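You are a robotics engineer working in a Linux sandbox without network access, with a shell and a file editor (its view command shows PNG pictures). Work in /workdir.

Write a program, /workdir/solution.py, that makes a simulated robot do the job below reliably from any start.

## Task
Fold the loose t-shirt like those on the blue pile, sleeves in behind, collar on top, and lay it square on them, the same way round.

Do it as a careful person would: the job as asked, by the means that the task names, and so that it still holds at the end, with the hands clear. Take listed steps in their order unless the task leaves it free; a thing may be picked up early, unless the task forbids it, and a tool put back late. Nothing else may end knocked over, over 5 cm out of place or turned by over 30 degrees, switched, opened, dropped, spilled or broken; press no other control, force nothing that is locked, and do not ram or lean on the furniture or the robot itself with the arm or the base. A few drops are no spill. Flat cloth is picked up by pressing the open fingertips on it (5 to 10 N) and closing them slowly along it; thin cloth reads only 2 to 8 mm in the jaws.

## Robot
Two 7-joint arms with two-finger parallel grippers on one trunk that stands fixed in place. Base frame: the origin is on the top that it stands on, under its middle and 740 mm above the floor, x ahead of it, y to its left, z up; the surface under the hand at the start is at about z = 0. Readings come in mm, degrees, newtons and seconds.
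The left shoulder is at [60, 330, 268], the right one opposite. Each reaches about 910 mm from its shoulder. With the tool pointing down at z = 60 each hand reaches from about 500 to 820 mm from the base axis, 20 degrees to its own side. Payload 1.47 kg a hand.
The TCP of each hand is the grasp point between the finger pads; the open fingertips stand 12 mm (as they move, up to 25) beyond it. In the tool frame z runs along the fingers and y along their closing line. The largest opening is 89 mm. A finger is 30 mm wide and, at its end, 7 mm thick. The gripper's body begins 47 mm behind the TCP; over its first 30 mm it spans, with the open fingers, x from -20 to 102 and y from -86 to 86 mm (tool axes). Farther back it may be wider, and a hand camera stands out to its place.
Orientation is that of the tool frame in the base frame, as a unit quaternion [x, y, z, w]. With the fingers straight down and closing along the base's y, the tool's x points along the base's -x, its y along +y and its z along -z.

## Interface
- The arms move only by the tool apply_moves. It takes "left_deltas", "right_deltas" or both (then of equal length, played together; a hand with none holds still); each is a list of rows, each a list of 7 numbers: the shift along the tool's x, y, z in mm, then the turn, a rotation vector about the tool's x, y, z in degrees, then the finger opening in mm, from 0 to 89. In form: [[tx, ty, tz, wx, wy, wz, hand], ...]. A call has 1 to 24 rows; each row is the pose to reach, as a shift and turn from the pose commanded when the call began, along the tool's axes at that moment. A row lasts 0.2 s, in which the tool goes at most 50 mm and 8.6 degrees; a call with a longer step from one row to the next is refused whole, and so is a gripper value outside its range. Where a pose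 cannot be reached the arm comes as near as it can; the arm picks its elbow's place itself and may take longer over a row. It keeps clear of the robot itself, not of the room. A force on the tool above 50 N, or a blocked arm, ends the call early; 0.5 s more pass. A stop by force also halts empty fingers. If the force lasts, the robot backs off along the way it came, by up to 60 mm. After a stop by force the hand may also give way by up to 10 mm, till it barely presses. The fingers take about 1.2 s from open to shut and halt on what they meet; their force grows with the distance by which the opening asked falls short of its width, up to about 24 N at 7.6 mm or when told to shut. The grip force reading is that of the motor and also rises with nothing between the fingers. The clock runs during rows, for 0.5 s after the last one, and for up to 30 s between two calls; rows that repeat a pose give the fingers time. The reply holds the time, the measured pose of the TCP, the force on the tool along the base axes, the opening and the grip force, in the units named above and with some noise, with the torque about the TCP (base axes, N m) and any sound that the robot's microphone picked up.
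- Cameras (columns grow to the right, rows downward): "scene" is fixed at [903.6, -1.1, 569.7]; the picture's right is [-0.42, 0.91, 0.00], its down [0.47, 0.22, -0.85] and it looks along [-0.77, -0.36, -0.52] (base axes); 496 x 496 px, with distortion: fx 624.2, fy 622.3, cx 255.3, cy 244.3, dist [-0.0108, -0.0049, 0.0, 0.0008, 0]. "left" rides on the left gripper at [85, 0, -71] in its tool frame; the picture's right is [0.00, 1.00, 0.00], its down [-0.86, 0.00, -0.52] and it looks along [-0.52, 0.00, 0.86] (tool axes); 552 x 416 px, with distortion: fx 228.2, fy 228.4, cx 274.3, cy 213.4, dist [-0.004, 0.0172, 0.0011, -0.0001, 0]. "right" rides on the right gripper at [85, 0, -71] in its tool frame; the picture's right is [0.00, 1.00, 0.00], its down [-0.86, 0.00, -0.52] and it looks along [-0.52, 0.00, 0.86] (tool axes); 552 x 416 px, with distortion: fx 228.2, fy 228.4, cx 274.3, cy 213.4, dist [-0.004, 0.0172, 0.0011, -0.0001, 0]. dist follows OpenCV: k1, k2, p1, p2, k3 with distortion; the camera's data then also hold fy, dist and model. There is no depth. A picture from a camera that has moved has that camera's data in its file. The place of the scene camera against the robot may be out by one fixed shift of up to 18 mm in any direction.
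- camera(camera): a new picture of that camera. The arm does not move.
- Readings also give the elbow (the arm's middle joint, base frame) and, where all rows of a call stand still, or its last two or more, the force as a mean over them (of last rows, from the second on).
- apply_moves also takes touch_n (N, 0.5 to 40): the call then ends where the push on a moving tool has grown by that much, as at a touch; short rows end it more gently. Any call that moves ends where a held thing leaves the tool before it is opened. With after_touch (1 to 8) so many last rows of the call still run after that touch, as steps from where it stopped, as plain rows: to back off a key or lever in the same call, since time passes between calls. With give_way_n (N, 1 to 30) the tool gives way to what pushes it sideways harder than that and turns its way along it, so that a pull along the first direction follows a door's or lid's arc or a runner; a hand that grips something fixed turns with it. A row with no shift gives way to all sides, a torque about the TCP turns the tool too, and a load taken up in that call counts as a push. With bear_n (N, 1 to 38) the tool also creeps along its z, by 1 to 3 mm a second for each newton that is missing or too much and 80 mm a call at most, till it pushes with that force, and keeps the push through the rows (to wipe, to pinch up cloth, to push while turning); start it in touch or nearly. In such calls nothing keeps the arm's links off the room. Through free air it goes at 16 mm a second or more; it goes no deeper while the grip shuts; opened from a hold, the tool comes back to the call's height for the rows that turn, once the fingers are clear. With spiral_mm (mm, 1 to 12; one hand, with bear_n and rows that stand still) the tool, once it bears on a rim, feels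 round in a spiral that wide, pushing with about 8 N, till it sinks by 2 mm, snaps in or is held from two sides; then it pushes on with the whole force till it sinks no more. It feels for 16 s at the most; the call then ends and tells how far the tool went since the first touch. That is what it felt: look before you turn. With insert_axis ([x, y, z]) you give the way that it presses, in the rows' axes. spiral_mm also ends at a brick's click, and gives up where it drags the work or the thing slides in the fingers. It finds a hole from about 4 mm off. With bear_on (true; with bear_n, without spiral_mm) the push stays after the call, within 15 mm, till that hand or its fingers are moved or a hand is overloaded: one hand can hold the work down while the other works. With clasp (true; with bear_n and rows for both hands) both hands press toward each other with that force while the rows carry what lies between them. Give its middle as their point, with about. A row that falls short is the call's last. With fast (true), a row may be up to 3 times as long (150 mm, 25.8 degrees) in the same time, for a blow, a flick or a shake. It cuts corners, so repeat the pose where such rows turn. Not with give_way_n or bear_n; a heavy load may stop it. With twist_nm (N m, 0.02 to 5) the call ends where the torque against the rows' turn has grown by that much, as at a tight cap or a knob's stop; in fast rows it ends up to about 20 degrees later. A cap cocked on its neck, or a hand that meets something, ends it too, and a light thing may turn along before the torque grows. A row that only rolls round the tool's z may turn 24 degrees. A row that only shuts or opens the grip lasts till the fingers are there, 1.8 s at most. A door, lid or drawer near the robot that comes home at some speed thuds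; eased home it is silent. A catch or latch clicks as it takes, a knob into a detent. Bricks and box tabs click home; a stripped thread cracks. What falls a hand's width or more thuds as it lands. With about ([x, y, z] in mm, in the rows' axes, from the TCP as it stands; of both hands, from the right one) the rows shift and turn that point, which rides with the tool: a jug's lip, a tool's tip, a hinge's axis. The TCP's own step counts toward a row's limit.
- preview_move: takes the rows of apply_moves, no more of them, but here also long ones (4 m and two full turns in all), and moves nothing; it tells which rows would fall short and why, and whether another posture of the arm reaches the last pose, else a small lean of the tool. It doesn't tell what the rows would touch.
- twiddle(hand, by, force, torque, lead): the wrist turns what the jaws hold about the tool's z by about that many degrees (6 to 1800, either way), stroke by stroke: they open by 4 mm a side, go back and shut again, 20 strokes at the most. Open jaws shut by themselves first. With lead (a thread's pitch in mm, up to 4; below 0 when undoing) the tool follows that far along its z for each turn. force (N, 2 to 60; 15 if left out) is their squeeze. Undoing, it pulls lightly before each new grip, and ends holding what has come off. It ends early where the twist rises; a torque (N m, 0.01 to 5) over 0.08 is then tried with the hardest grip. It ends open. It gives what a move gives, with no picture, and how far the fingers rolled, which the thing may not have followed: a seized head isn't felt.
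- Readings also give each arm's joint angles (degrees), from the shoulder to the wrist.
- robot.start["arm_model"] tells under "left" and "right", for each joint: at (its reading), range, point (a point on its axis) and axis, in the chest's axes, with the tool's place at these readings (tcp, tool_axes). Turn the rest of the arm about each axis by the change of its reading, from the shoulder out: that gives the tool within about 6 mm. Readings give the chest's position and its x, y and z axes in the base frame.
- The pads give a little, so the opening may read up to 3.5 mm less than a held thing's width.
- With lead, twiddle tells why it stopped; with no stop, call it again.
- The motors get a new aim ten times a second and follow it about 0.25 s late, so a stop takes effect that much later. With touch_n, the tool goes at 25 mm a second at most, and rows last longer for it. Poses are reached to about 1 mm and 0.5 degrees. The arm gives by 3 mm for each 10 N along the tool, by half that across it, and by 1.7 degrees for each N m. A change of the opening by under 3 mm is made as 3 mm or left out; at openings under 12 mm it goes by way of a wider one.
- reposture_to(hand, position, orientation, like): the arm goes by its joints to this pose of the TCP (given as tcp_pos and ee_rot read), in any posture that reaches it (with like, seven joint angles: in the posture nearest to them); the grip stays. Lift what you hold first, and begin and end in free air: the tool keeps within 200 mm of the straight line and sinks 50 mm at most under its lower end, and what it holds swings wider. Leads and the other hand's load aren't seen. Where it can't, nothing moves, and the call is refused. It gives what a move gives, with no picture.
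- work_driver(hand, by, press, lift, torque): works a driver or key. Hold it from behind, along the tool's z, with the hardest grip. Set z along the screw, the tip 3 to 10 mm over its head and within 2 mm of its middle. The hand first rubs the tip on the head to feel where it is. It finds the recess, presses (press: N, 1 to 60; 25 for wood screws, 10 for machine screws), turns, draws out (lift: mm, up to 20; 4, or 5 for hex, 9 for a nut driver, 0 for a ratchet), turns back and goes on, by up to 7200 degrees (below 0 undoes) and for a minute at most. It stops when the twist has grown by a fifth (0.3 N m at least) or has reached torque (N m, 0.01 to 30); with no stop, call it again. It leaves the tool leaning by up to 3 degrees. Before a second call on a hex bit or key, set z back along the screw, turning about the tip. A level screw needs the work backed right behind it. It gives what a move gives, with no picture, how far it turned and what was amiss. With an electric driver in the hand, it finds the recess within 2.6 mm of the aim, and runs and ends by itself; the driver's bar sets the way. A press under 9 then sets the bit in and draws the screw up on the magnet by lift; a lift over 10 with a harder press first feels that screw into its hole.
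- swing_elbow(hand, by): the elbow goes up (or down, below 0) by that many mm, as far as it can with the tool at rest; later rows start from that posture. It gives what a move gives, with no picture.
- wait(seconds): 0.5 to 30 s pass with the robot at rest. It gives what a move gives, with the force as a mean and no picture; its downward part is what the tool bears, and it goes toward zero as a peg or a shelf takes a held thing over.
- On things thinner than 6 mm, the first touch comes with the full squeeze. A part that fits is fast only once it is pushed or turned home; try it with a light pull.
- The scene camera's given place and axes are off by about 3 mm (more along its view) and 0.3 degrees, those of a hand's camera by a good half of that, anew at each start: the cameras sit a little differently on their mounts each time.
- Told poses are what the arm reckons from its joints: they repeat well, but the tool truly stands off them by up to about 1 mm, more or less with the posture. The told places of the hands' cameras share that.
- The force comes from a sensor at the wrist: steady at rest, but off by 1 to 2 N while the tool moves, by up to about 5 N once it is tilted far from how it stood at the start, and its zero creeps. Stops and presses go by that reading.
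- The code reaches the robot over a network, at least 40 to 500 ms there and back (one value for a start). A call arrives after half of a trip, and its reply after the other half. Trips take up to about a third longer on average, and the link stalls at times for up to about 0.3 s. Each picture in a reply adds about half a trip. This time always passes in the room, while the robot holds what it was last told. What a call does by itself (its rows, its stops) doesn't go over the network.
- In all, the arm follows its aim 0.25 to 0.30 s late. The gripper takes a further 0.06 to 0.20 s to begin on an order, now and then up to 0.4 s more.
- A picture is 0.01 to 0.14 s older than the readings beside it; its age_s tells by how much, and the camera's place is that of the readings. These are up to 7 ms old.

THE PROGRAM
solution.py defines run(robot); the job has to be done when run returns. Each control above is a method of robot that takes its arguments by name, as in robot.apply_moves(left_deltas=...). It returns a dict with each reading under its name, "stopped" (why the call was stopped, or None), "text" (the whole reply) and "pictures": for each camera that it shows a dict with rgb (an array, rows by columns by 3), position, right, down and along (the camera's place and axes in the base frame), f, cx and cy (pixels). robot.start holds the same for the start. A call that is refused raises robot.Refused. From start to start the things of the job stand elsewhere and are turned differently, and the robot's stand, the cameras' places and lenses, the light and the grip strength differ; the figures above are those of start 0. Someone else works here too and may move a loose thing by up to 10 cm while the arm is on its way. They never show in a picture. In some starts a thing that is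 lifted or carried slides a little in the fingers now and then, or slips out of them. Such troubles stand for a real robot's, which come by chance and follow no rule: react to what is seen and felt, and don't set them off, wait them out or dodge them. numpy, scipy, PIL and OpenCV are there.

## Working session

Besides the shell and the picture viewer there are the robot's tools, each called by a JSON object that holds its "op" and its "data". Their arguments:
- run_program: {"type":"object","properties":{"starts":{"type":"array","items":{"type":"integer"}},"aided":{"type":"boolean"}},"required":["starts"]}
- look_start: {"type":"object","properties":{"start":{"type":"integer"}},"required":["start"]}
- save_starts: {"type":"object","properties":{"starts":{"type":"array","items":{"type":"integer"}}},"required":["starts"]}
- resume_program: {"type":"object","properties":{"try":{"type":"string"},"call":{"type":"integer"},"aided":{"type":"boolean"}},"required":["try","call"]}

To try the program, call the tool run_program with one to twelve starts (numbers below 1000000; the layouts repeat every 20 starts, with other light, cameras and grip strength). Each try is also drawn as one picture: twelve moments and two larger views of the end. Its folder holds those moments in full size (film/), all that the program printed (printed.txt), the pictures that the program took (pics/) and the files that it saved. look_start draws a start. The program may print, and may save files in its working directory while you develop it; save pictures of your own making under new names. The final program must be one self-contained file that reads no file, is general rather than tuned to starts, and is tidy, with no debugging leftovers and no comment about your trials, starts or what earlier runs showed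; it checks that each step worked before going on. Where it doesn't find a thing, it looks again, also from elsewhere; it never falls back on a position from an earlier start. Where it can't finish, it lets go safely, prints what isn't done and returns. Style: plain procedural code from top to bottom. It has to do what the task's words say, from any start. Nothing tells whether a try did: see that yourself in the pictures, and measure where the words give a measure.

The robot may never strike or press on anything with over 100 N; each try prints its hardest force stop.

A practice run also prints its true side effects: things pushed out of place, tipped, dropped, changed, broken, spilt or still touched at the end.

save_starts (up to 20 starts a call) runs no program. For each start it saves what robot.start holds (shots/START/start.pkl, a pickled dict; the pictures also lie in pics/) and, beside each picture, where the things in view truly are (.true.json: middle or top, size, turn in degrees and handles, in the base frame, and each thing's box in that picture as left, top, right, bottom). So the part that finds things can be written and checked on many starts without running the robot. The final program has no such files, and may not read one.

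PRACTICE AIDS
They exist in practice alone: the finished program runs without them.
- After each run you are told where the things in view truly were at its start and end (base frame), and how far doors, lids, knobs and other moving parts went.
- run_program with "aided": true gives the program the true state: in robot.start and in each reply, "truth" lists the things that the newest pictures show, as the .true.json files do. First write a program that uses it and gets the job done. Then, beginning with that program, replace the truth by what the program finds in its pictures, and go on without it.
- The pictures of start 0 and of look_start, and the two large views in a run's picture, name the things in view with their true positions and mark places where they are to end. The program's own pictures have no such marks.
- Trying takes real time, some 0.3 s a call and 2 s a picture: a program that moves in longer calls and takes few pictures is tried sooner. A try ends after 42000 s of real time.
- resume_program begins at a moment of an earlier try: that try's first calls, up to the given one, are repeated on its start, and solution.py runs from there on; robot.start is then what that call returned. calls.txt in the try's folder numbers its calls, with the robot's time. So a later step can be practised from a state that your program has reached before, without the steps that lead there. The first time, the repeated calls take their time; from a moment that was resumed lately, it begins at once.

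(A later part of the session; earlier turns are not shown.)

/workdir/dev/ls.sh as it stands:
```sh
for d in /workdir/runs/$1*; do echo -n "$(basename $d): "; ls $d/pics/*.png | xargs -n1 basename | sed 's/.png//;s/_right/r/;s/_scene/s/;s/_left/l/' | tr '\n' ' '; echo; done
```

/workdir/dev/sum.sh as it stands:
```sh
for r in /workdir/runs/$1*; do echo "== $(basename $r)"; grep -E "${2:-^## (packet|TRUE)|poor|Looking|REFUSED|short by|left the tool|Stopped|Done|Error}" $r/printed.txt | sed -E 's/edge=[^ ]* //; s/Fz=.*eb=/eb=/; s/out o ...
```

{"op": "run_program", "data": {"starts": [39,42,32,21,36,25], "aided": true}}

```text
start 39: the program ran to its end; ended at 129 s after 61 calls; force stops 0; side effects: none; picture: runs/019_start39/film.png
truly, at the start (base frame, mm): blue t-shirt middle [449.0, -438.0, 2.0], its own corners (two of the hem, then the upper outer ends) [[360.0, -710.0, 2.0], [163.0, -441.0, 2.0], [391.0, -167.0, 3.0], [690.0, -574.0, 3.0]], the middle of its top edge [612.0, -318.0, 2.0], 100% lying open; folded blue t-shirt middle [181.0, -130.0, 31.0], turned 130.0 degrees; folded blue t-shirt middle [164.0, -127.0, 10.0], turned 128.0 degrees
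truly, at the end (base frame, mm): blue t-shirt middle [475.0, -467.0, 7.0], its own corners (two of the hem, then the upper outer ends) [[315.0, -622.0, 14.0], [276.0, -581.0, 18.0], [594.0, -414.0, 19.0], [528.0, -355.0, 12.0]], the middle of its top edge [636.0, -350.0, 2.0], 54% lying open
65,-13,-8.1) Fz=3.4 w=89.2 gf=0.8 q=[-1, 40, -28, 103, -154, -43, 103] eb=-55  
 44 slide_shirt   t=91.8 r (663,-14,51.5) Fz=-0.1 w=88.8 gf=0.0 q=[3, 34, -33, 102, -157, -50, 106] eb=-62  
 45 look_down     t=94.9 r (641,100,365.5) Fz=0.0 w=88.8 gf=0.1 q=[-16, 30, 8, 49, -175, -95, 128] eb=-91  right hand out of reach, approached as far as the arm can: row 9 (row 9: joint 5, 6 at its end (1 is at the shoulder); short by 32
## o=(632,-213) hd=36.5 fit=2.1 v=2..439 top=40.0 15:-89/76 65:-154/79 115:-115/85 165:-92/88 215:-90/89 265:-89/89 315:-92/89 365:-92/88 415:-87/87
 48 pinch         t=98.9 r (522,-120,48.5) Fz=-0.2 w=32.3 gf=0.1 q=[16, 6, -47, 141, -173, -35, 145] eb=-154  
  edge offset 0.5 bare 0
 50 pinch         t=100.0 r (521,-121,9.1) Fz=-0.2 w=32.3 gf=0.1 q=[9, 13, -44, 143, -162, -29, 132] eb=-129  
 51 pinch         t=101.4 r (521,-120,1.9) Fz=2.5 w=32.3 gf=0.1 q=[7, 14, -43, 143, -159, -28, 129] eb=-126 stopped in row 4 (right hand): the force on the tool changed by as muc 
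 52 pinch         t=108.2 r (531,-130,1.8) Fz=6.8 w=6.3 gf=3.9 q=[4, 15, -42, 142, -158, -28, 125] eb=-129  
 53 fold_edge     t=111.1 r (585,-177,11.1) Fz=0.0 w=3.6 gf=28.3 q=[-24, 41, -29, 108, -157, -60, 77] eb=-134  
 54 let_go        t=114.5 r (625,-183,71.0) Fz=-0.7 w=29.6 gf=0.1 q=[-14, 19, -36, 120, -164, -45, 83] eb=-148  
 55 look_down     t=117.4 r (641,85,366.2) Fz=-0.6 w=88.8 gf=0.2 q=[-8, 28, -11, 53, -165, -95, 120] eb=-89  right hand out of reach, approached as far as the arm can: row 10 (row 10: joint 6 at its end (1 is at the shoulder); short by 38.
## o=(639,-219) hd=38.2 fit=2.3 v=-5..441 top=42.0 15:-94/84 65:-97/83 115:-97/85 165:-95/86 215:-94/86 265:-93/86 315:-92/88 365:-92/90 415:-88/89
SAVED strip call 57 t 117.4
 58 press         t=123.4 r (734,-48,45.2) Fz=-0.4 w=44.1 gf=0.1 q=[5, 54, -57, 88, -132, -65, 169] eb=-25  
 59 press         t=127.3 r (748,56,46.7) Fz=-0.4 w=44.3 gf=0.0 q=[14, 87, -94, 70, -91, -95, 176] eb=32  right hand out of reach, approached as far as the arm can: row 16 (row 16: joint 6, 7 at its end (1 is at the shoulder); short by 
Stopped: row 1 steps farther than a row can; nothing moved. Not done: folding the sides in, folding it in half, pressing it, laying it on the pile, the last check.
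 60 rise          t=129.0 r (746,55,88.4) Fz=-0.2 w=32.3 gf=0.1 q=[14, 80, -92, 70, -98, -95, 175] eb=29  right hand out of reach, approached as far as the arm can: row 3 (row 3: joint 6, 7 at its end (1 is at the shoulder); short by 42

start 42: the program ran to its end; ended at 261 s after 122 calls; force stops 0; side effects: none; picture: runs/019_start42/film.png
truly, at the start (base frame, mm): blue t-shirt middle [500.0, -374.0, 2.0], its own corners (two of the hem, then the upper outer ends) [[481.0, -659.0, 2.0], [224.0, -447.0, 2.0], [379.0, -125.0, 3.0], [768.0, -447.0, 3.0]], the middle of its top edge [630.0, -218.0, 2.0], 100% lying open; folded blue t-shirt middle [199.0, -75.0, 31.0], turned 157.0 degrees; folded blue t-shirt middle [188.0, -82.0, 10.0], turned 154.0 degrees
truly, at the end (base frame, mm): blue t-shirt middle [205.0, -78.0, 56.0], its own corners (two of the hem, then the upper outer ends) [[196.0, -169.0, 50.0], [133.0, -132.0, 50.0], [217.0, -140.0, 57.0], [149.0, -102.0, 64.0]], the middle of its top edge [155.0, -184.0, 31.0], 28% lying open
,142,19.0) Fz=-0.5 w=39.4 gf=0.1 q=[52, 47, 13, 80, -26, 59, 27] eb=234  
106 pinch         t=227.2 l (430,141,4.9) Fz=0.7 w=39.4 gf=0.2 q=[52, 49, 13, 80, -26, 58, 27] eb=232 stopped in row 5 (left hand): the force on the tool changed by as much 
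107 pinch         t=229.6 l (432,158,6.6) Fz=5.8 w=7.5 gf=25.5 q=[50, 48, 13, 81, -26, 57, 25] eb=241  
108 lift_packet   t=233.0 r (562,185,271.0) Fz=-1.0 w=7.5 gf=26.1 q=[23, 13, -24, 90, 14, 93, 47] eb=-95  
108 lift_packet   t=233.0 l (434,197,266.4) Fz=-1.2 w=7.1 gf=23.6 q=[32, 27, 25, 75, -7, 74, 6] eb=292  
109 check_pile    t=236.7 r (165,328,271.3) Fz=-0.7 w=7.5 gf=25.2 q=[52, 20, -3, 80, 16, 91, 70] eb=-44  
109 check_pile    t=236.7 l (47,276,271.4) Fz=-1.0 w=7.1 gf=24.4 q=[24, -58, 10, 150, 14, 82, 7] eb=187  
## packet (188.6,93.8) hd=67.0 175x220 fill=0.93 top=31.0 edge=45.0,335.2 true pile (193.7,87.7) hd=67.0
111 lay_on_pile   t=240.0 r (297,12,262.9) Fz=-0.6 w=7.1 gf=25.2 q=[50, -1, -4, 118, -5, 120, 69] eb=-142  
111 lay_on_pile   t=240.0 l (179,-37,260.3) Fz=-2.5 w=6.8 gf=22.9 q=[49, -28, 30, 149, 92, 32, -14] eb=258  
112 lay_on_pile   t=245.0 r (225,182,52.8) Fz=9.2 w=7.5 gf=25.6 q=[49, 52, -2, 78, 7, 112, 68] eb=72  
112 lay_on_pile   t=245.0 l (107,132,51.4) Fz=-1.8 w=6.8 gf=23.0 q=[30, -4, 9, 166, 90, 54, -63] eb=276  
113 let_go        t=247.9 r (231,218,158.5) Fz=-0.3 w=29.6 gf=0.1 q=[44, 25, -2, 94, 13, 98, 62] eb=-21  
113 let_go        t=247.9 l (97,164,163.3) Fz=-1.7 w=29.9 gf=0.1 q=[25, -41, 21, 160, 47, 63, -5] eb=206  
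114 take_posture  t=250.5 l (64,487,319.5) Fz=-1.0 w=29.9 gf=0.1 q=[11, -28, -4, 125, -2, 84, -38] eb=226  
SAVED lay_on_pile call 114 t 250.5
115 look_at_pile  t=252.5 r (169,218,290.1) Fz=-0.6 w=88.7 gf=0.0 q=[64, 6, 5, 95, -14, 98, 114] eb=-115  
117 look_at_pile  t=254.0 r (169,99,290.1) Fz=-0.2 w=88.7 gf=0.1 q=[66, -15, 8, 117, -10, 98, 119] eb=-217  
## packet (201.4,87.1) hd=62.8 172x219 fill=0.92 top=67.0 edge=45.0,335.2 true pile (192.3,90.5) hd=67.0
Done: the shirt lies folded on the pile, at most 8 mm over its edges.
SAVED inspect_pile call 118 t 254.0
119 finale        t=257.4 r (353,165,72.7) Fz=-0.2 w=88.7 gf=0.0 q=[41, 22, -27, 118, 32, 82, 18] eb=-41  
## TRUE  top 80.0 c [(7, -4, 56)] corners [(100, -101, 31), (94, 81, 61), (-72, 92, 59), (-96, -106, 43)] own [(34, -91, 50), (-38, -81, 50), (42, -56, 57), (-35, -48, 64)] neck [(2, -121, 31)]
121 finale        t=260.7 r (599,99,300.8) Fz=-0.2 w=88.7 gf=0.0 q=[40, -12, -38, 110, -8, 79, 26] eb=-213

start 32: the program ran to its end; ended at 260 s after 115 calls; force stops 0; side effects: none; picture: runs/019_start32/film.png
truly, at the start (base frame, mm): blue t-shirt middle [469.0, -439.0, 2.0], its own corners (two of the hem, then the upper outer ends) [[390.0, -713.0, 2.0], [184.0, -452.0, 2.0], [402.0, -170.0, 3.0], [715.0, -566.0, 3.0]], the middle of its top edge [628.0, -313.0, 2.0], 100% lying open; folded blue t-shirt middle [244.0, -24.0, 31.0], turned 142.0 degrees; folded blue t-shirt middle [233.0, -33.0, 10.0], turned 140.0 degrees
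truly, at the end (base frame, mm): blue t-shirt middle [243.0, -33.0, 54.0], its own corners (two of the hem, then the upper outer ends) [[220.0, -103.0, 50.0], [148.0, -71.0, 46.0], [255.0, -87.0, 56.0], [176.0, -41.0, 55.0]], the middle of its top edge [165.0, -118.0, 27.0], 28% lying open
34,133,18.0) Fz=0.5 w=39.6 gf=0.1 q=[52, 50, 14, 75, -25, 62, 31] eb=231  
 99 pinch         t=225.8 l (434,133,4.8) Fz=1.7 w=39.6 gf=0.1 q=[52, 51, 14, 75, -26, 61, 31] eb=230 stopped in row 5 (left hand): the force on the tool changed by as much 
100 pinch         t=228.3 l (435,152,8.3) Fz=7.5 w=7.2 gf=19.3 q=[51, 50, 14, 77, -26, 60, 30] eb=237  
101 lift_packet   t=232.0 r (566,187,274.4) Fz=-0.6 w=7.9 gf=8.7 q=[22, 14, -23, 88, 13, 95, 43] eb=-90  
101 lift_packet   t=232.0 l (434,187,269.2) Fz=0.0 w=6.8 gf=17.8 q=[33, 27, 25, 75, -8, 73, 13] eb=289  
102 check_pile    t=235.7 r (224,393,273.6) Fz=-0.6 w=7.9 gf=8.7 q=[47, 31, -7, 64, 18, 94, 78] eb=3  
102 check_pile    t=235.7 l (94,374,273.7) Fz=0.2 w=6.8 gf=17.6 q=[15, -41, 4, 142, 10, 74, -21] eb=197  
## packet (189.2,163.3) hd=53.0 176x220 fill=0.93 top=33.0 edge=45.1,330.7 true pile (189.5,155.6) hd=52.0
104 lay_on_pile   t=239.2 r (273,57,266.4) Fz=-0.5 w=7.6 gf=8.0 q=[47, 3, -7, 110, 5, 119, 77] eb=-121  
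104 lay_on_pile   t=239.2 l (142,39,265.4) Fz=-0.5 w=6.8 gf=17.4 q=[40, -36, 17, 152, 69, 59, -17] eb=250  
105 lay_on_pile   t=244.4 r (246,239,53.6) Fz=0.8 w=7.6 gf=8.3 q=[48, 53, -6, 70, 11, 109, 77] eb=75  
105 lay_on_pile   t=244.4 l (118,220,53.0) Fz=0.3 w=6.8 gf=17.4 q=[25, -2, -3, 159, 67, 56, -71] eb=292  
106 let_go        t=247.4 r (255,269,165.9) Fz=-0.3 w=29.5 gf=0.1 q=[47, 26, -7, 89, 13, 94, 74] eb=-18  
106 let_go        t=247.4 l (108,249,167.5) Fz=0.2 w=29.5 gf=0.0 q=[21, -40, 10, 160, 37, 61, -28] eb=207  
107 take_posture  t=249.1 l (63,488,320.2) Fz=0.1 w=29.5 gf=0.1 q=[10, -28, -4, 124, -2, 84, -38] eb=224  
SAVED lay_on_pile call 107 t 249.1
108 look_at_pile  t=251.0 r (166,286,289.5) Fz=-0.3 w=88.6 gf=0.0 q=[69, 20, -4, 77, -13, 102, 110] eb=-54  
110 look_at_pile  t=252.6 r (167,165,289.7) Fz=-0.4 w=88.6 gf=0.1 q=[72, -4, 0, 106, -13, 97, 117] eb=-161  
## packet (196.3,147.1) hd=47.9 179x229 fill=0.92 top=60.0 edge=45.1,330.7 true pile (189.5,155.6) hd=52.0
Done: the shirt lies folded on the pile, at most 10 mm over its edges.
SAVED inspect_pile call 111 t 252.6
112 finale        t=256.0 r (363,191,72.2) Fz=-0.6 w=88.6 gf=0.0 q=[39, 22, -28, 120, 40, 78, 25] eb=-44  
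## TRUE  top 75.0 c [(5, -8, 54)] corners [(94, -112, 31), (99, 81, 55), (-75, 90, 61), (-93, -116, 43)] own [(30, -77, 50), (-47, -96, 46), (47, -43, 56), (-43, -55, 55)] neck [(-4, -123, 27)]
114 finale        t=259.4 r (600,99,300.6) Fz=-0.2 w=88.6 gf=0.0 q=[40, -11, -39, 110, -7, 79, 40] eb=-210

start 21: the program ran to its end; ended at 286 s after 108 calls; force stops 0; side effects: none; picture: runs/019_start21/film.png
truly, at the start (base frame, mm): blue t-shirt middle [471.0, -428.0, 2.0], its own corners (two of the hem, then the upper outer ends) [[373.0, -696.0, 2.0], [185.0, -421.0, 2.0], [423.0, -155.0, 3.0], [707.0, -571.0, 3.0]], the middle of its top edge [638.0, -313.0, 2.0], 100% lying open; folded blue t-shirt middle [211.0, -67.0, 31.0], turned 113.0 degrees; folded blue t-shirt middle [202.0, -66.0, 10.0], turned 110.0 degrees
truly, at the end (base frame, mm): blue t-shirt middle [216.0, -69.0, 56.0], its own corners (two of the hem, then the upper outer ends) [[129.0, -137.0, 45.0], [126.0, -48.0, 55.0], [192.0, -116.0, 60.0], [163.0, -35.0, 67.0]], the middle of its top edge [115.0, -114.0, 43.0], 27% lying open
z=0.3 w=39.9 gf=0.0 q=[52, 49, 13, 76, -24, 61, 26] eb=233  
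 92 pinch         t=245.3 l (439,144,4.6) Fz=2.4 w=40.3 gf=0.2 q=[52, 51, 13, 76, -25, 59, 26] eb=232 stopped in row 5 (left hand): the force on the tool changed by as much 
 93 pinch         t=248.7 l (441,161,8.1) Fz=5.6 w=9.2 gf=25.4 q=[51, 49, 12, 78, -25, 58, 25] eb=239  
 94 lift_packet   t=252.7 r (570,189,270.2) Fz=-1.1 w=7.6 gf=21.3 q=[21, 15, -22, 87, 14, 94, 46] eb=-88  
 94 lift_packet   t=252.7 l (443,196,266.3) Fz=-0.1 w=8.9 gf=24.2 q=[34, 29, 24, 72, -7, 74, 8] eb=290  
 95 check_pile    t=255.5 r (341,293,269.8) Fz=-0.5 w=7.6 gf=21.4 q=[38, 4, -9, 102, 18, 78, 91] eb=-121  
 95 check_pile    t=255.5 l (222,341,270.0) Fz=-0.3 w=8.9 gf=24.1 q=[14, -15, 15, 122, 13, 71, -42] eb=250  
## packet (194.4,108.3) hd=23.4 177x221 fill=0.93 top=31.0 edge=45.2,331.0 true pile (196.6,101.8) hd=23.0
 97 lay_on_pile   t=259.9 r (215,-21,260.6) Fz=-1.1 w=7.3 gf=20.5 q=[41, -16, -10, 134, 21, 113, 99] eb=-220  
 97 lay_on_pile   t=259.9 l (95,26,259.2) Fz=-1.0 w=8.2 gf=23.3 q=[31, -22, 20, 142, 61, 84, -41] eb=243  
 98 lay_on_pile   t=265.3 r (283,146,51.5) Fz=2.9 w=7.6 gf=20.9 q=[36, 37, -9, 103, 22, 97, 85] eb=23  
 98 lay_on_pile   t=265.3 l (162,194,50.5) Fz=1.9 w=8.9 gf=23.8 q=[19, 21, 10, 131, 45, 71, -70] eb=334  
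 99 let_go        t=268.7 r (306,171,161.3) Fz=-0.6 w=29.7 gf=0.1 q=[40, 5, -13, 119, 18, 83, 88] eb=-116  
 99 let_go        t=268.7 l (169,227,162.2) Fz=-0.5 w=29.7 gf=0.1 q=[22, -12, 13, 139, 33, 66, -49] eb=261  
100 take_posture  t=271.4 l (65,488,319.9) Fz=0.1 w=29.7 gf=0.0 q=[10, -28, -4, 124, -2, 84, -38] eb=225  
SAVED lay_on_pile call 100 t 271.4
101 look_at_pile  t=274.1 r (171,233,290.1) Fz=-0.7 w=88.8 gf=0.1 q=[61, 9, 8, 92, -15, 99, 114] eb=-100  
103 look_at_pile  t=276.7 r (170,113,289.9) Fz=-0.9 w=88.8 gf=0.0 q=[62, -13, 11, 115, -10, 97, 118] eb=-207  
## packet (195.7,99.9) hd=22.1 183x214 fill=0.92 top=61.0 edge=45.2,331.0 true pile (197.3,102.5) hd=23.0
Done: the shirt lies folded on the pile, at most 6 mm over its edges.
SAVED inspect_pile call 104 t 276.7
105 finale        t=281.1 r (361,46,71.5) Fz=-0.3 w=88.8 gf=0.0 q=[57, -27, -68, 160, 15, 52, 52] eb=-291  
## TRUE  top 76.0 c [(3, 3, 56)] corners [(88, 91, 53), (-83, 95, 61), (-93, -96, 45), (95, -99, 56)] own [(32, -104, 45), (-51, -72, 55), (37, -38, 60), (-49, -33, 67)] neck [(5, -108, 43)]
107 finale        t=285.0 r (600,101,300.4) Fz=-0.6 w=88.8 gf=0.1 q=[46, -12, -44, 110, -8, 79, 71] eb=-214

start 36: the program ran to its end; ended at 290 s after 119 calls; force stops 0; side effects: none; picture: runs/019_start36/film.png
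truly, at the start (base frame, mm): blue t-shirt middle [474.0, -410.0, 2.0], its own corners (two of the hem, then the upper outer ends) [[516.0, -692.0, 2.0], [220.0, -540.0, 2.0], [302.0, -192.0, 3.0], [751.0, -424.0, 3.0]], the middle of its top edge [567.0, -230.0, 2.0], 100% lying open; folded blue t-shirt middle [221.0, -50.0, 31.0], turned 147.0 degrees; folded blue t-shirt middle [212.0, -60.0, 10.0], turned 144.0 degrees
truly, at the end (base frame, mm): blue t-shirt middle [222.0, -50.0, 56.0], its own corners (two of the hem, then the upper outer ends) [[194.0, -133.0, 46.0], [133.0, -102.0, 51.0], [222.0, -104.0, 53.0], [161.0, -62.0, 75.0]], the middle of its top edge [151.0, -144.0, 38.0], 27% lying open
39,139,20.3) Fz=0.4 w=39.7 gf=0.1 q=[51, 51, 15, 74, -26, 63, 32] eb=235  
103 pinch         t=250.9 l (440,138,4.9) Fz=1.7 w=39.7 gf=0.5 q=[52, 53, 15, 72, -26, 63, 32] eb=231 stopped in row 6 (left hand): the force on the tool changed by as much 
104 pinch         t=253.6 l (440,156,7.8) Fz=6.0 w=8.0 gf=22.5 q=[50, 51, 15, 75, -26, 61, 31] eb=241  
105 lift_packet   t=258.2 r (570,189,275.4) Fz=-0.2 w=8.0 gf=21.2 q=[26, 16, -28, 85, 14, 96, 40] eb=-80  
105 lift_packet   t=258.2 l (439,186,270.4) Fz=0.1 w=7.7 gf=21.8 q=[33, 28, 26, 74, -9, 73, 15] eb=290  
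106 check_pile    t=262.7 r (207,359,275.2) Fz=0.0 w=8.0 gf=20.5 q=[54, 24, -12, 74, 19, 92, 74] eb=-27  
106 check_pile    t=262.7 l (77,330,277.3) Fz=-0.1 w=7.7 gf=20.4 q=[19, -48, 7, 145, 11, 78, -11] eb=188  
## packet (190.8,126.9) hd=57.5 175x221 fill=0.93 top=34.0 edge=44.9,331.7 true pile (191.6,120.9) hd=57.0
108 lay_on_pile   t=267.4 r (281,27,267.9) Fz=0.3 w=7.7 gf=20.6 q=[54, 2, -11, 114, 1, 121, 74] eb=-127  
108 lay_on_pile   t=267.4 l (153,-2,265.5) Fz=0.0 w=7.0 gf=20.5 q=[47, -34, 20, 153, 81, 48, -19] eb=261  
109 lay_on_pile   t=272.7 r (243,208,53.3) Fz=2.0 w=8.0 gf=21.1 q=[53, 53, -9, 74, 9, 111, 74] eb=73  
109 lay_on_pile   t=272.7 l (112,177,54.0) Fz=0.9 w=7.0 gf=19.7 q=[29, -3, -1, 164, 80, 57, -74] eb=286  
110 let_go        t=275.8 r (247,242,163.1) Fz=0.1 w=29.4 gf=0.0 q=[52, 24, -11, 93, 11, 95, 72] eb=-27  
110 let_go        t=275.8 l (100,209,166.4) Fz=0.6 w=30.4 gf=0.1 q=[23, -46, 15, 164, 45, 60, -21] eb=197  
111 take_posture  t=277.8 l (64,488,320.2) Fz=0.6 w=30.4 gf=0.0 q=[10, -28, -4, 124, -1, 84, -38] eb=224  
SAVED lay_on_pile call 111 t 277.8
112 look_at_pile  t=280.0 r (168,250,290.2) Fz=0.3 w=88.3 gf=0.1 q=[72, 12, -6, 87, -13, 99, 112] eb=-89  
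114 look_at_pile  t=281.9 r (169,130,290.1) Fz=0.5 w=88.3 gf=0.0 q=[75, -10, -1, 112, -12, 98, 119] eb=-187  
## packet (196.6,116.3) hd=53.1 177x217 fill=0.94 top=65.0 edge=44.9,331.7 true pile (191.6,120.9) hd=57.0
Done: the shirt lies folded on the pile, at most 7 mm over its edges.
SAVED inspect_pile call 115 t 281.9
116 finale        t=285.9 r (361,170,72.0) Fz=-0.2 w=88.3 gf=0.0 q=[46, 22, -36, 121, 39, 81, 20] eb=-43  
## TRUE  top 83.0 c [(1, 1, 56)] corners [(83, -114, 39), (93, 87, 63), (-83, 88, 58), (-95, -98, 42)] own [(23, -84, 46), (-45, -92, 51), (30, -45, 53), (-44, -43, 75)] neck [(-8, -117, 38)]
118 finale        t=289.4 r (600,99,300.3) Fz=0.6 w=88.3 gf=0.1 q=[48, -13, -46, 110, -9, 79, 37] eb=-219

start 25: the program crashed; ended at 81 s after 43 calls; force stops 0; side effects: none; picture: runs/019_start25/film.png
truly, at the start (base frame, mm): blue t-shirt middle [449.0, -402.0, 2.0], its own corners (two of the hem, then the upper outer ends) [[387.0, -680.0, 2.0], [165.0, -432.0, 2.0], [366.0, -137.0, 3.0], [703.0, -513.0, 3.0]], the middle of its top edge [600.0, -266.0, 2.0], 100% lying open; folded blue t-shirt middle [208.0, -56.0, 31.0], turned 141.0 degrees; folded blue t-shirt middle [196.0, -63.0, 10.0], turned 138.0 degrees
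truly, at the end (base frame, mm): blue t-shirt middle [422.0, -389.0, 4.0], its own corners (two of the hem, then the upper outer ends) [[291.0, -574.0, 19.0], [157.0, -428.0, 2.0], [376.0, -143.0, 2.0], [505.0, -303.0, 15.0]], the middle of its top edge [599.0, -291.0, 2.0], 79% lying open
the commanded pose is now the measured one. Not done: folding the sides in, folding it in half, pressing it, laying it on the pile, the last check.
 43 rise          t=81.0 r (601,-153,101.1) Fz=0.0 w=31.6 gf=0.1 q=[-165, 31, 126, 153, -33, 51, -54] eb=-320 stopped in row 2 (right hand): the arm was blocked (forearm on somethi 
Traceback (most recent call last):
  File "solution.py", line 793, in run
    step(robot, job)
    ~~~~^^^^^^^^^^^^
  File "solution.py", line 604, in make_strip
    fold_side(robot, job, 1)
    ~~~~~~~~~^^^^^^^^^^^^^^^
  File "solution.py", line 597, in fold_side
    look_at_shirt(robot, job, lambda across, along: side * across < 60)
    ~~~~~~~~~~~~~^^^^^^^^^^^^^^^^^^^^^^^^^^^^^^^^^^^^^^^^^^^^^^^^^^^^^^
  File "solution.py", line 341, in look_at_shirt
    picture = look_down(robot, job, spot + shift)
  File "solution.py", line 265, in look_down
    move(robot, job, "right", [(flat(spot) + 100 * ahead + 395 * UP, WORK_HEADING + 180, 12 * ahead, 89)])
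    ~~~~^^^^^^^^^^^^^^^^^^^^^^^^^^^^^^^^^^^^^^^^^^^^^^^^^^^^^^^^^^^^^^^^^^^^^^^^^^^^^^^^^^^^^^^^^^^^^^^^^^
  File "solution.py", line 166, in move
    move_hands(robot, job, {hand: stops}, **options)
    ~~~~~~~~~~^^^^^^^^^^^^^^^^^^^^^^^^^^^^^^^^^^^^^^
  File "solution.py", line 162, in move_hands
    raise Mishap("a move was " + stopped)
<run_path>.Mishap: a move was stopped in row 3 (right hand): the arm was blocked (forearm on something outside); the commanded pose is now the measured one

During handling of the above exception, another exception occurred:

Traceback (most recent call last):
  File "solution.py", line 797, in run
    rise(robot, job)
    ~~~~^^^^^^^^^^^^
  File "solution.py", line 191, in rise
    move(robot, job, hand, [(tip, yaw, lean, 32), (flat(tip) + 130 * UP, yaw, lean, 32)])
    ~~~~^^^^^^^^^^^^^^^^^^^^^^^^^^^^^^^^^^^^^^^^^^^^^^^^^^^^^^^^^^^^^^^^^^^^^^^^^^^^^^^^^
  File "solution.py", line 166, in move
    move_hands(robot, job, {hand: stops}, **options)
    ~~~~~~~~~~^^^^^^^^^^^^^^^^^^^^^^^^^^^^^^^^^^^^^^
  File "solution.py", line 162, in move_hands
    raise Mishap("a move was " + stopped)
<run_path>.Mishap: a move was stopped in row 2 (right hand): the arm was blocked (forearm on something outside); the commanded pose is now the measured one
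```

```bash
cd /workdir; cat runs/019_start25/printed.txt | head -52 | sed -E 's/Fz=[^ ]* //; s/gf=[^ ]* //; s/out of reach, approached as far as the arm can//' | cut -c1-190 | grep -v 'edge offset'; echo; sed -n '28,50p' runs/019_start39/printed.txt | sed -E 's/Fz=[^ ]* //; s/gf=[^ ]* //; s/out of reach, approached as far as the arm can//' | cut -c1-190| grep -v 'edge offset'
```

```text
  1 take_posture  t=2.7 l (63,488,320.1) w=88.8 q=[10, -29, -3, 124, -2, 84, -38] eb=224  
  2 take_posture  t=7.2 r (593,128,379.5) w=88.8 q=[-12, -3, 12, 92, 1, 92, -46] eb=-164  
  3 look_down     t=8.2 r (620,150,395.8) w=88.8 q=[-14, -4, 9, 92, 10, 84, -51] eb=-169  
  5 look_down     t=9.9 r (487,273,394.7) w=88.8 q=[-4, -2, 21, 91, 6, 80, -28] eb=-152  
  7 look_down     t=11.7 r (593,133,394.5) w=88.8 q=[-12, -10, 6, 99, 11, 84, -51] eb=-187  
## o=(590,-194) hd=42.0 fit=0.0 v=-1..445 top=8.0 15:-164/163 65:-164/163 115:-164/163 165:-164/163 215:-164/163 265:-215/216 315:-246/248 365:-218/218 415:-119/119
  9 look_at_pile  t=15.3 r (173,141,290.1) w=88.8 q=[-25, -50, 67, 110, 23, 102, 78] eb=-218  
 11 look_at_pile  t=16.8 r (162,237,290.2) w=88.8 q=[-49, -47, 85, 89, 25, 103, 79] eb=-124  
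 13 look_at_pile  t=18.1 r (162,118,289.5) w=88.8 q=[-19, -52, 64, 113, 23, 103, 79] eb=-245  
## packet (187.4,107.1) hd=51.9 176x219 fill=0.93 top=33.0 edge=45.4,334.2 true pile (186.7,107.5) hd=51.0
SAVED get_ready call 14 t 18.1
 15 pinch         t=22.2 r (813,78,48.6) w=32.4 q=[-42, 39, 30, 93, -23, 54, -15] eb=-155  
 17 pinch         t=23.2 r (815,80,9.3) w=32.4 q=[-41, 43, 28, 93, -25, 50, -14] eb=-150  
 18 pinch         t=24.6 r (816,80,3.2) w=32.4 q=[-41, 44, 28, 93, -25, 49, -14] eb=-150 stopped in row 4 (right hand): the force on the tool changed by as muc 
 19 pinch         t=27.0 r (805,87,2.7) w=4.0 q=[-40, 43, 28, 96, -26, 48, -12] eb=-147  
 20 fold_edge     t=29.9 r (602,109,10.2) w=3.6 q=[-30, 13, 27, 145, -117, 20, 45] eb=-140  
 21 let_go        t=33.5 r (563,97,70.5) w=29.6 q=[-54, 1, 55, 140, -2, 39, -62] eb=-155  
 22 look_down     t=36.4 r (595,130,393.7) w=88.4 q=[-56, -15, 42, 99, 20, 86, -60] eb=-149  
## o=(594,-192) hd=42.1 fit=1.0 v=-3..443 top=30.0 15:-164/115 65:-164/116 115:-165/88 165:-164/86 215:-165/86 265:-215/85 315:-246/87 365:-216/90 415:-119/88
 25 pinch         t=40.5 r (693,-140,51.7) w=32.4 q=[-62, 6, 24, 139, -4, 36, -113] eb=-193  
 27 pinch         t=41.6 r (694,-138,8.8) w=32.4 q=[-64, 14, 26, 139, -11, 30, -108] eb=-208  
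 28 pinch         t=42.7 r (694,-139,5.9) w=32.4 q=[-64, 14, 25, 139, -12, 29, -108] eb=-209 stopped in row 3 (right hand): the force on the tool changed by as muc 
 29 pinch         t=49.5 r (685,-146,5.4) w=6.0 q=[-65, 12, 25, 142, -12, 27, -109] eb=-207  
 30 fold_edge     t=52.1 r (685,-148,7.0) w=5.6 q=[-110, 32, 68, 138, -51, 40, -81] eb=-323 stopped in row 1 (right hand): the arm was blocked (forearm on somethi 
Looking again: a move was stopped in row 1 (right hand): the arm was blocked (forearm on something outside); the commanded pose is now the measured one
 31 rise          t=54.1 r (685,-148,130.2) w=31.6 q=[-137, 30, 103, 134, -36, 58, -90] eb=-327  hardest press of base, trunk or arm so far: 80 N
 32 look_down     t=56.6 r (598,133,395.2) w=88.8 q=[-129, 15, 133, 98, -3, 83, -41] eb=-228  hardest press of base, trunk or arm so far: 80 N
## o=(592,-197) hd=41.5 fit=0.8 v=-1..443 top=30.0 15:-163/107 65:-164/111 115:-165/86 165:-165/88 215:-166/89 265:-216/88 315:-246/90 365:-220/91 415:-115/91
 35 pinch         t=59.9 r (689,-144,47.7) w=31.6 q=[-116, 25, 76, 137, -36, 43, -98] eb=-301  hardest press of base, trunk or arm so far: 80 N
 37 pinch         t=61.8 r (688,-148,10.2) w=31.6 q=[-106, 28, 65, 138, -44, 38, -93] eb=-305  hardest press of base, trunk or arm so far: 80 N
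 38 pinch         t=63.0 r (689,-147,5.6) w=31.6 q=[-105, 28, 64, 138, -44, 38, -92] eb=-306 stopped in row 3 (right hand): the force on the tool changed by as muc 
 39 pinch         t=69.7 r (680,-155,4.9) w=5.6 q=[-108, 27, 65, 140, -44, 36, -94] eb=-305  hardest press of base, trunk or arm so far: 80 N
 40 fold_edge     t=72.1 r (641,-171,11.4) w=5.2 q=[-156, -12, 102, 161, -68, -14, -24] eb=-143  hardest press of base, trunk or arm so far: 80 N
 41 let_go        t=76.2 r (601,-168,70.7) w=30.0 q=[-161, 29, 117, 155, -37, 45, -55] eb=-320  hardest press of base, trunk or arm so far: 80 N
 42 look_down     t=78.0 r (602,-150,91.6) w=88.4 q=[-162, 31, 123, 154, -34, 49, -53] eb=-323 stopped in row 3 (right hand): the arm was blocked (forearm on somethi 
Stopped: a move was stopped in row 3 (right hand): the arm was blocked (forearm on something outside); the commanded pose is now the measured one. Not done: folding the sides in, folding it 
 43 rise          t=81.0 r (601,-153,101.1) w=31.6 q=[-165, 31, 126, 153, -33, 51, -54] eb=-320 stopped in row 2 (right hand): the arm was blocked (forearm on somethi 
Traceback (most recent call last):
  File "solution.py", line 793, in run
    step(robot, job)
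    ~~~~^^^^^^^^^^^^
  File "solution.py", line 604, in make_strip
    fold_side(robot, job, 1)
    ~~~~~~~~~^^^^^^^^^^^^^^^
  File "solution.py", line 597, in fold_side
    look_at_shirt(robot, job, lambda across, along: side * across < 60)
    ~~~~~~~~~~~~~^^^^^^^^^^^^^^^^^^^^^^^^^^^^^^^^^^^^^^^^^^^^^^^^^^^^^^
  File "solution.py", line 341, in look_at_shirt
    picture = look_down(robot, job, spot + shift)

 31 pinch         t=64.9 r (432,95,51.7) w=31.9 q=[28, 15, -14, 126, -174, -40, 125] eb=-74  
 33 pinch         t=66.0 r (432,96,8.6) w=31.9 q=[32, 21, -19, 127, -168, -34, 119] eb=-46  
 34 pinch         t=67.3 r (431,97,1.9) w=31.9 q=[32, 22, -20, 127, -167, -33, 118] eb=-42 stopped in row 3 (right hand): the force on the tool changed by as muc 
 35 pinch         t=74.1 r (445,102,1.8) w=5.7 q=[30, 24, -19, 125, -165, -34, 115] eb=-38  
 36 fold_edge     t=77.6 r (638,73,16.9) w=3.6 q=[-13, 62, -24, 72, -133, -82, 116] eb=-59  
 37 let_go        t=81.2 r (672,52,76.5) w=29.6 q=[13, 42, -42, 90, -149, -61, 130] eb=-19  
 38 look_down     t=83.9 r (594,96,395.2) w=88.8 q=[1, 20, -16, 59, -164, -95, 123] eb=-96  
## o=(580,-224) hd=33.9 fit=0.4 v=2..439 top=43.0 15:-114/83 65:-136/82 115:-101/85 165:-93/85 215:-92/86 265:-91/86 315:-92/88 365:-91/89 415:-84/89
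 41 slide_shirt   t=87.4 r (618,-29,1.5) w=88.8 q=[1, 31, -28, 115, -157, -39, 105] eb=-70  
 42 slide_shirt   t=88.9 r (618,-28,-7.3) w=88.8 q=[0, 32, -28, 115, -156, -38, 104] eb=-69 stopped in row 5 (right hand): the force on the tool changed by as muc 
 43 slide_shirt   t=90.7 r (665,-13,-8.1) w=89.2 q=[-1, 40, -28, 103, -154, -43, 103] eb=-55  
 44 slide_shirt   t=91.8 r (663,-14,51.5) w=88.8 q=[3, 34, -33, 102, -157, -50, 106] eb=-62  
 45 look_down     t=94.9 r (641,100,365.5) w=88.8 q=[-16, 30, 8, 49, -175, -95, 128] eb=-91  right hand : row 9 (row 9: joint 5, 6 at its end (1 is at the shoulder); short by 32
## o=(632,-213) hd=36.5 fit=2.1 v=2..439 top=40.0 15:-89/76 65:-154/79 115:-115/85 165:-92/88 215:-90/89 265:-89/89 315:-92/89 365:-92/88 415:-87/87
 48 pinch         t=98.9 r (522,-120,48.5) w=32.3 q=[16, 6, -47, 141, -173, -35, 145] eb=-154  
 50 pinch         t=100.0 r (521,-121,9.1) w=32.3 q=[9, 13, -44, 143, -162, -29, 132] eb=-129  
 51 pinch         t=101.4 r (521,-120,1.9) w=32.3 q=[7, 14, -43, 143, -159, -28, 129] eb=-126 stopped in row 4 (right hand): the force on the tool changed by as muc 
 52 pinch         t=108.2 r (531,-130,1.8) w=6.3 q=[4, 15, -42, 142, -158, -28, 125] eb=-129  
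 53 fold_edge     t=111.1 r (585,-177,11.1) w=3.6 q=[-24, 41, -29, 108, -157, -60, 77] eb=-134  
 54 let_go        t=114.5 r (625,-183,71.0) w=29.6 q=[-14, 19, -36, 120, -164, -45, 83] eb=-148  
 55 look_down     t=117.4 r (641,85,366.2) w=88.8 q=[-8, 28, -11, 53, -165, -95, 120] eb=-89  right hand : row 10 (row 10: joint 6 at its end (1 is at the shoulder); short by 38.
```

```bash
cd /workdir; cat > dev/stats.py <<'E'
import re,sys,glob,collections
for run in sys.argv[1:]:
  for d in sorted(glob.glob(f'/workdir/runs/{run}*')):
    eb=collections.OrderedDict();j6={}
    for l in open(d+'/printed.txt'):
        m=re.match(r' *(\d+) (\S+) +t=\S+ r \((.*?)\).*q=\[(.*?)\] eb=(-?\d+)',l)
        if m and m[2]!='finale':
            q=eval(m[4]);eb[m[2]]=min(eb.get(m[2],(0,)),(int(m[5]),q[1],q[2]));j6[m[2]]=min(j6.get(m[2],999),q[5])
    print(d[-11:],'eb',{k[:9]:v for k,v in eb.items() if v[0]<-235},'j6',{k[:9]:v for k,v in j6.items() if v<22})
E
python3 dev/stats.py 019 018; sh dev/sum.sh 019 'poor|Looking|REFUSED|left the tool|^## o=' | grep -v start25 | cut -c1-150 | awk '/==/{n++} n==2||n==3||n==5'
```

```text
019_start21 eb {'take_post': (-297, -37, -20), 'look_at_p': (-250, -49, 63), 'pinch': (-238, -18, -24)} j6 {'pinch': 18, 'fold_edge': 2}
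019_start25 eb {'look_down': (-323, 31, 123), 'look_at_p': (-245, -52, 64), 'pinch': (-306, 28, 64), 'fold_edge': (-323, 32, 68), 'let_go': (-320, 29, 117), 'rise': (-327, 30, 103)} j6 {'fold_edge': -14}
019_start32 eb {'take_post': (-298, -37, -22), 'pinch': (-242, -19, -26)} j6 {'pinch': 20, 'fold_edge': 14}
019_start36 eb {'take_post': (-300, -39, -20), 'look_at_p': (-236, -46, 66), 'pinch': (-320, 45, 60), 'fold_edge': (-283, 23, 45), 'let_go': (-289, 22, 81)} j6 {'fold_edge': 7}
019_start39 eb {'look_at_p': (-303, -58, 52)} j6 {'look_down': -95, 'pinch': -40, 'fold_edge': -82, 'let_go': -61, 'slide_shi': -50, 'press': -95, 'rise': -95}
019_start42 eb {'take_post': (-297, -36, -21), 'look_at_p': (-267, -40, 59), 'pinch': (-238, -18, -24)} j6 {'pinch': 18, 'fold_edge': -7}
018_start22 eb {'look_at_p': (-262, -51, 61)} j6 {'fold_edge': 17}
018_start24 eb {'look_at_p': (-265, -46, 60)} j6 {'fold_edge': 14}
018_start27 eb {'look_at_p': (-285, -48, 59)} j6 {'pinch': 12, 'fold_edge': 12}
018_start38 eb {'look_at_p': (-268, -35, 55)} j6 {'fold_edge': -8}
== 019_start32
## o=(614,-208) hd=38.5 fit=0.0 v=-1..448 top=8.0 15:-165/164 65:-165/164 115:-165/164 165:-165/165 215:-165/165 265:-214/216 315:-245/248 365:-222/22
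## o=(617,-208) hd=38.5 fit=0.6 v=-8..447 top=22.0 15:-165/94 65:-165/93 115:-165/91 165:-165/90 215:-165/89 265:-215/87 315:-246/89 365:-221/90 415:-
## o=(617,-208) hd=38.4 fit=1.0 v=-8..445 top=28.0 15:-110/93 65:-146/93 115:-112/92 165:-94/91 215:-94/90 265:-93/89 315:-95/89 365:-96/89 415:-95/93
## o=(636,-203) hd=40.3 fit=2.5 v=-8..443 top=26.0 15:-96/89 65:-156/92 115:-120/93 165:-92/94 215:-91/95 265:-91/92 315:-95/91 365:-97/88 415:-98/91
## o=(649,-211) hd=43.0 fit=2.4 v=-8..445 top=24.0 15:-94/95 65:-94/93 115:-96/92 165:-96/91 215:-97/91 265:-96/89 315:-96/90 365:-96/89 415:-95/93
## o=(655,-208) hd=43.2 fit=1.3 v=-3..444 top=24.0 15:-103/93 65:-98/93 115:-97/94 165:-96/94 215:-96/92 265:-95/90 315:-97/91 365:-97/89 415:-98/89
## o=(482,-102) hd=42.9 fit=0.5 v=-4..431 top=24.0 15:-103/94 65:-99/95 115:-98/94 165:-97/94 215:-96/91 265:-95/90 315:-97/91 365:-97/89 415:-97/90
## o=(484,-103) hd=43.1 fit=0.9 v=215..430 top=32.0 215:-30/82 265:-97/93 315:-98/93 365:-98/93 415:-100/88
## o=(503,-101) hd=45.4 fit=1.2 v=216..427 top=28.0 215:-18/35 265:-96/92 315:-98/93 365:-98/93 415:-99/93
== 019_start36
## o=(696,-176) hd=62.5 fit=0.0 v=-2..448 top=8.0 15:-164/165 65:-164/165 115:-165/165 165:-165/165 215:-165/166 265:-216/215 315:-248/247 365:-222/22
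## o=(698,-174) hd=62.3 fit=0.8 v=-2..447 top=32.0 15:-164/114 65:-165/118 115:-165/90 165:-166/89 215:-166/88 265:-216/86 315:-249/88 365:-221/90 415
## o=(691,-187) hd=59.8 fit=0.6 v=-0..446 top=32.0 15:-164/80 65:-164/82 115:-165/90 165:-165/91 215:-166/91 265:-217/91 315:-247/92 365:-222/93 415:-
## o=(691,-187) hd=60.0 fit=0.7 v=3..444 top=32.0 15:-109/79 65:-143/82 115:-107/90 165:-91/92 215:-90/93 265:-91/91 315:-92/92 365:-95/93 415:-94/88
## o=(702,-190) hd=62.1 fit=0.7 v=-10..445 top=32.0 15:-97/80 65:-96/82 115:-97/89 165:-97/91 215:-96/92 265:-95/90 315:-94/92 365:-95/93 415:-92/89
 55 press         t=138.9 r (594,-137,42.8) eb=-138 stopped in row 2 (right hand): the held thing left the tool; the comma 
## o=(702,-187) hd=60.7 fit=1.2 v=-1..443 top=28.0 15:-100/80 65:-98/84 115:-98/90 165:-96/92 215:-95/92 265:-94/92 315:-95/94 365:-97/94 415:-97/88
## o=(486,-104) hd=43.2 fit=0.6 v=-2..431 top=28.0 15:-96/80 65:-99/84 115:-98/90 165:-97/92 215:-96/92 265:-95/91 315:-95/94 365:-96/94 415:-95/89
## o=(489,-105) hd=43.6 fit=0.6 v=217..431 top=36.0 265:-96/94 315:-95/93 365:-96/94 415:-96/89
## o=(513,-106) hd=46.6 fit=0.9 v=217..433 top=28.0 265:-94/93 315:-95/93 365:-96/95 415:-97/93
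== 019_start42
## o=(639,-140) hd=50.5 fit=0.0 v=-1..443 top=8.0 15:-164/161 65:-163/162 115:-163/162 165:-163/162 215:-163/163 265:-214/216 315:-246/248 365:-217/21
## o=(642,-139) hd=50.4 fit=0.7 v=-3..442 top=30.0 15:-163/113 65:-163/109 115:-164/88 165:-164/88 215:-163/86 265:-214/85 315:-246/86 365:-214/90 415
## o=(633,-151) hd=47.6 fit=1.7 v=0..439 top=28.0 15:-158/77 65:-160/72 115:-162/78 165:-164/82 215:-165/84 265:-216/85 315:-245/87 365:-217/94 415:-1
## o=(632,-152) hd=47.4 fit=0.7 v=0..438 top=29.0 15:-112/74 65:-142/72 115:-103/78 165:-97/82 215:-93/85 265:-94/85 315:-97/87 365:-97/94 415:-94/79
## o=(646,-156) hd=50.2 fit=0.6 v=-2..439 top=29.0 15:-94/76 65:-96/72 115:-99/78 165:-100/82 215:-99/84 265:-98/85 315:-98/87 365:-97/93 415:-93/79
 55 press         t=112.0 r (699,-44,44.0) eb=-181 stopped in row 21 (right hand): the held thing left the tool; the comm 
## o=(649,-152) hd=49.4 fit=1.5 v=-1..438 top=27.0 15:-98/75 65:-99/76 115:-100/81 165:-100/84 215:-99/86 265:-98/86 315:-99/90 365:-98/95 415:-93/79
## o=(496,-95) hd=45.0 fit=1.8 v=-0..425 top=26.0 15:-95/77 65:-97/76 115:-100/79 165:-102/81 215:-102/84 265:-99/86 315:-98/92 365:-96/100 415:-88/71
## o=(499,-96) hd=45.6 fit=0.8 v=210..426 top=36.0 215:-76/83 265:-99/86 315:-97/90 365:-96/99 415:-88/71
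## o=(506,-95) hd=46.0 fit=0.9 v=210..426 top=28.0 215:-94/82 265:-98/85 315:-97/90 365:-96/101 415:-89/73
```

```bash
cd /workdir; python3 dev/w.py 019_42:zR-9 zR-6 zR-5 pR-2 019_32:zR-9 zR-6 zR-5 pR-2 019_36:zR-9 zR-6 zR-5 pR-2 cols=4 s=0.7; sh dev/ls.sh 019_start42
```

```text
019_start42: 000l 000r 000s 005r 007r 009r 012r 014r 016r 019r 028r 029s 031r 041r 042s 044r 054r 055s 057r 067r 068s 077r 078s 085r 086s 089r 096l 106r 107s 116r 117s 120r 127l 134r 141r 143r 145r 147s 
```

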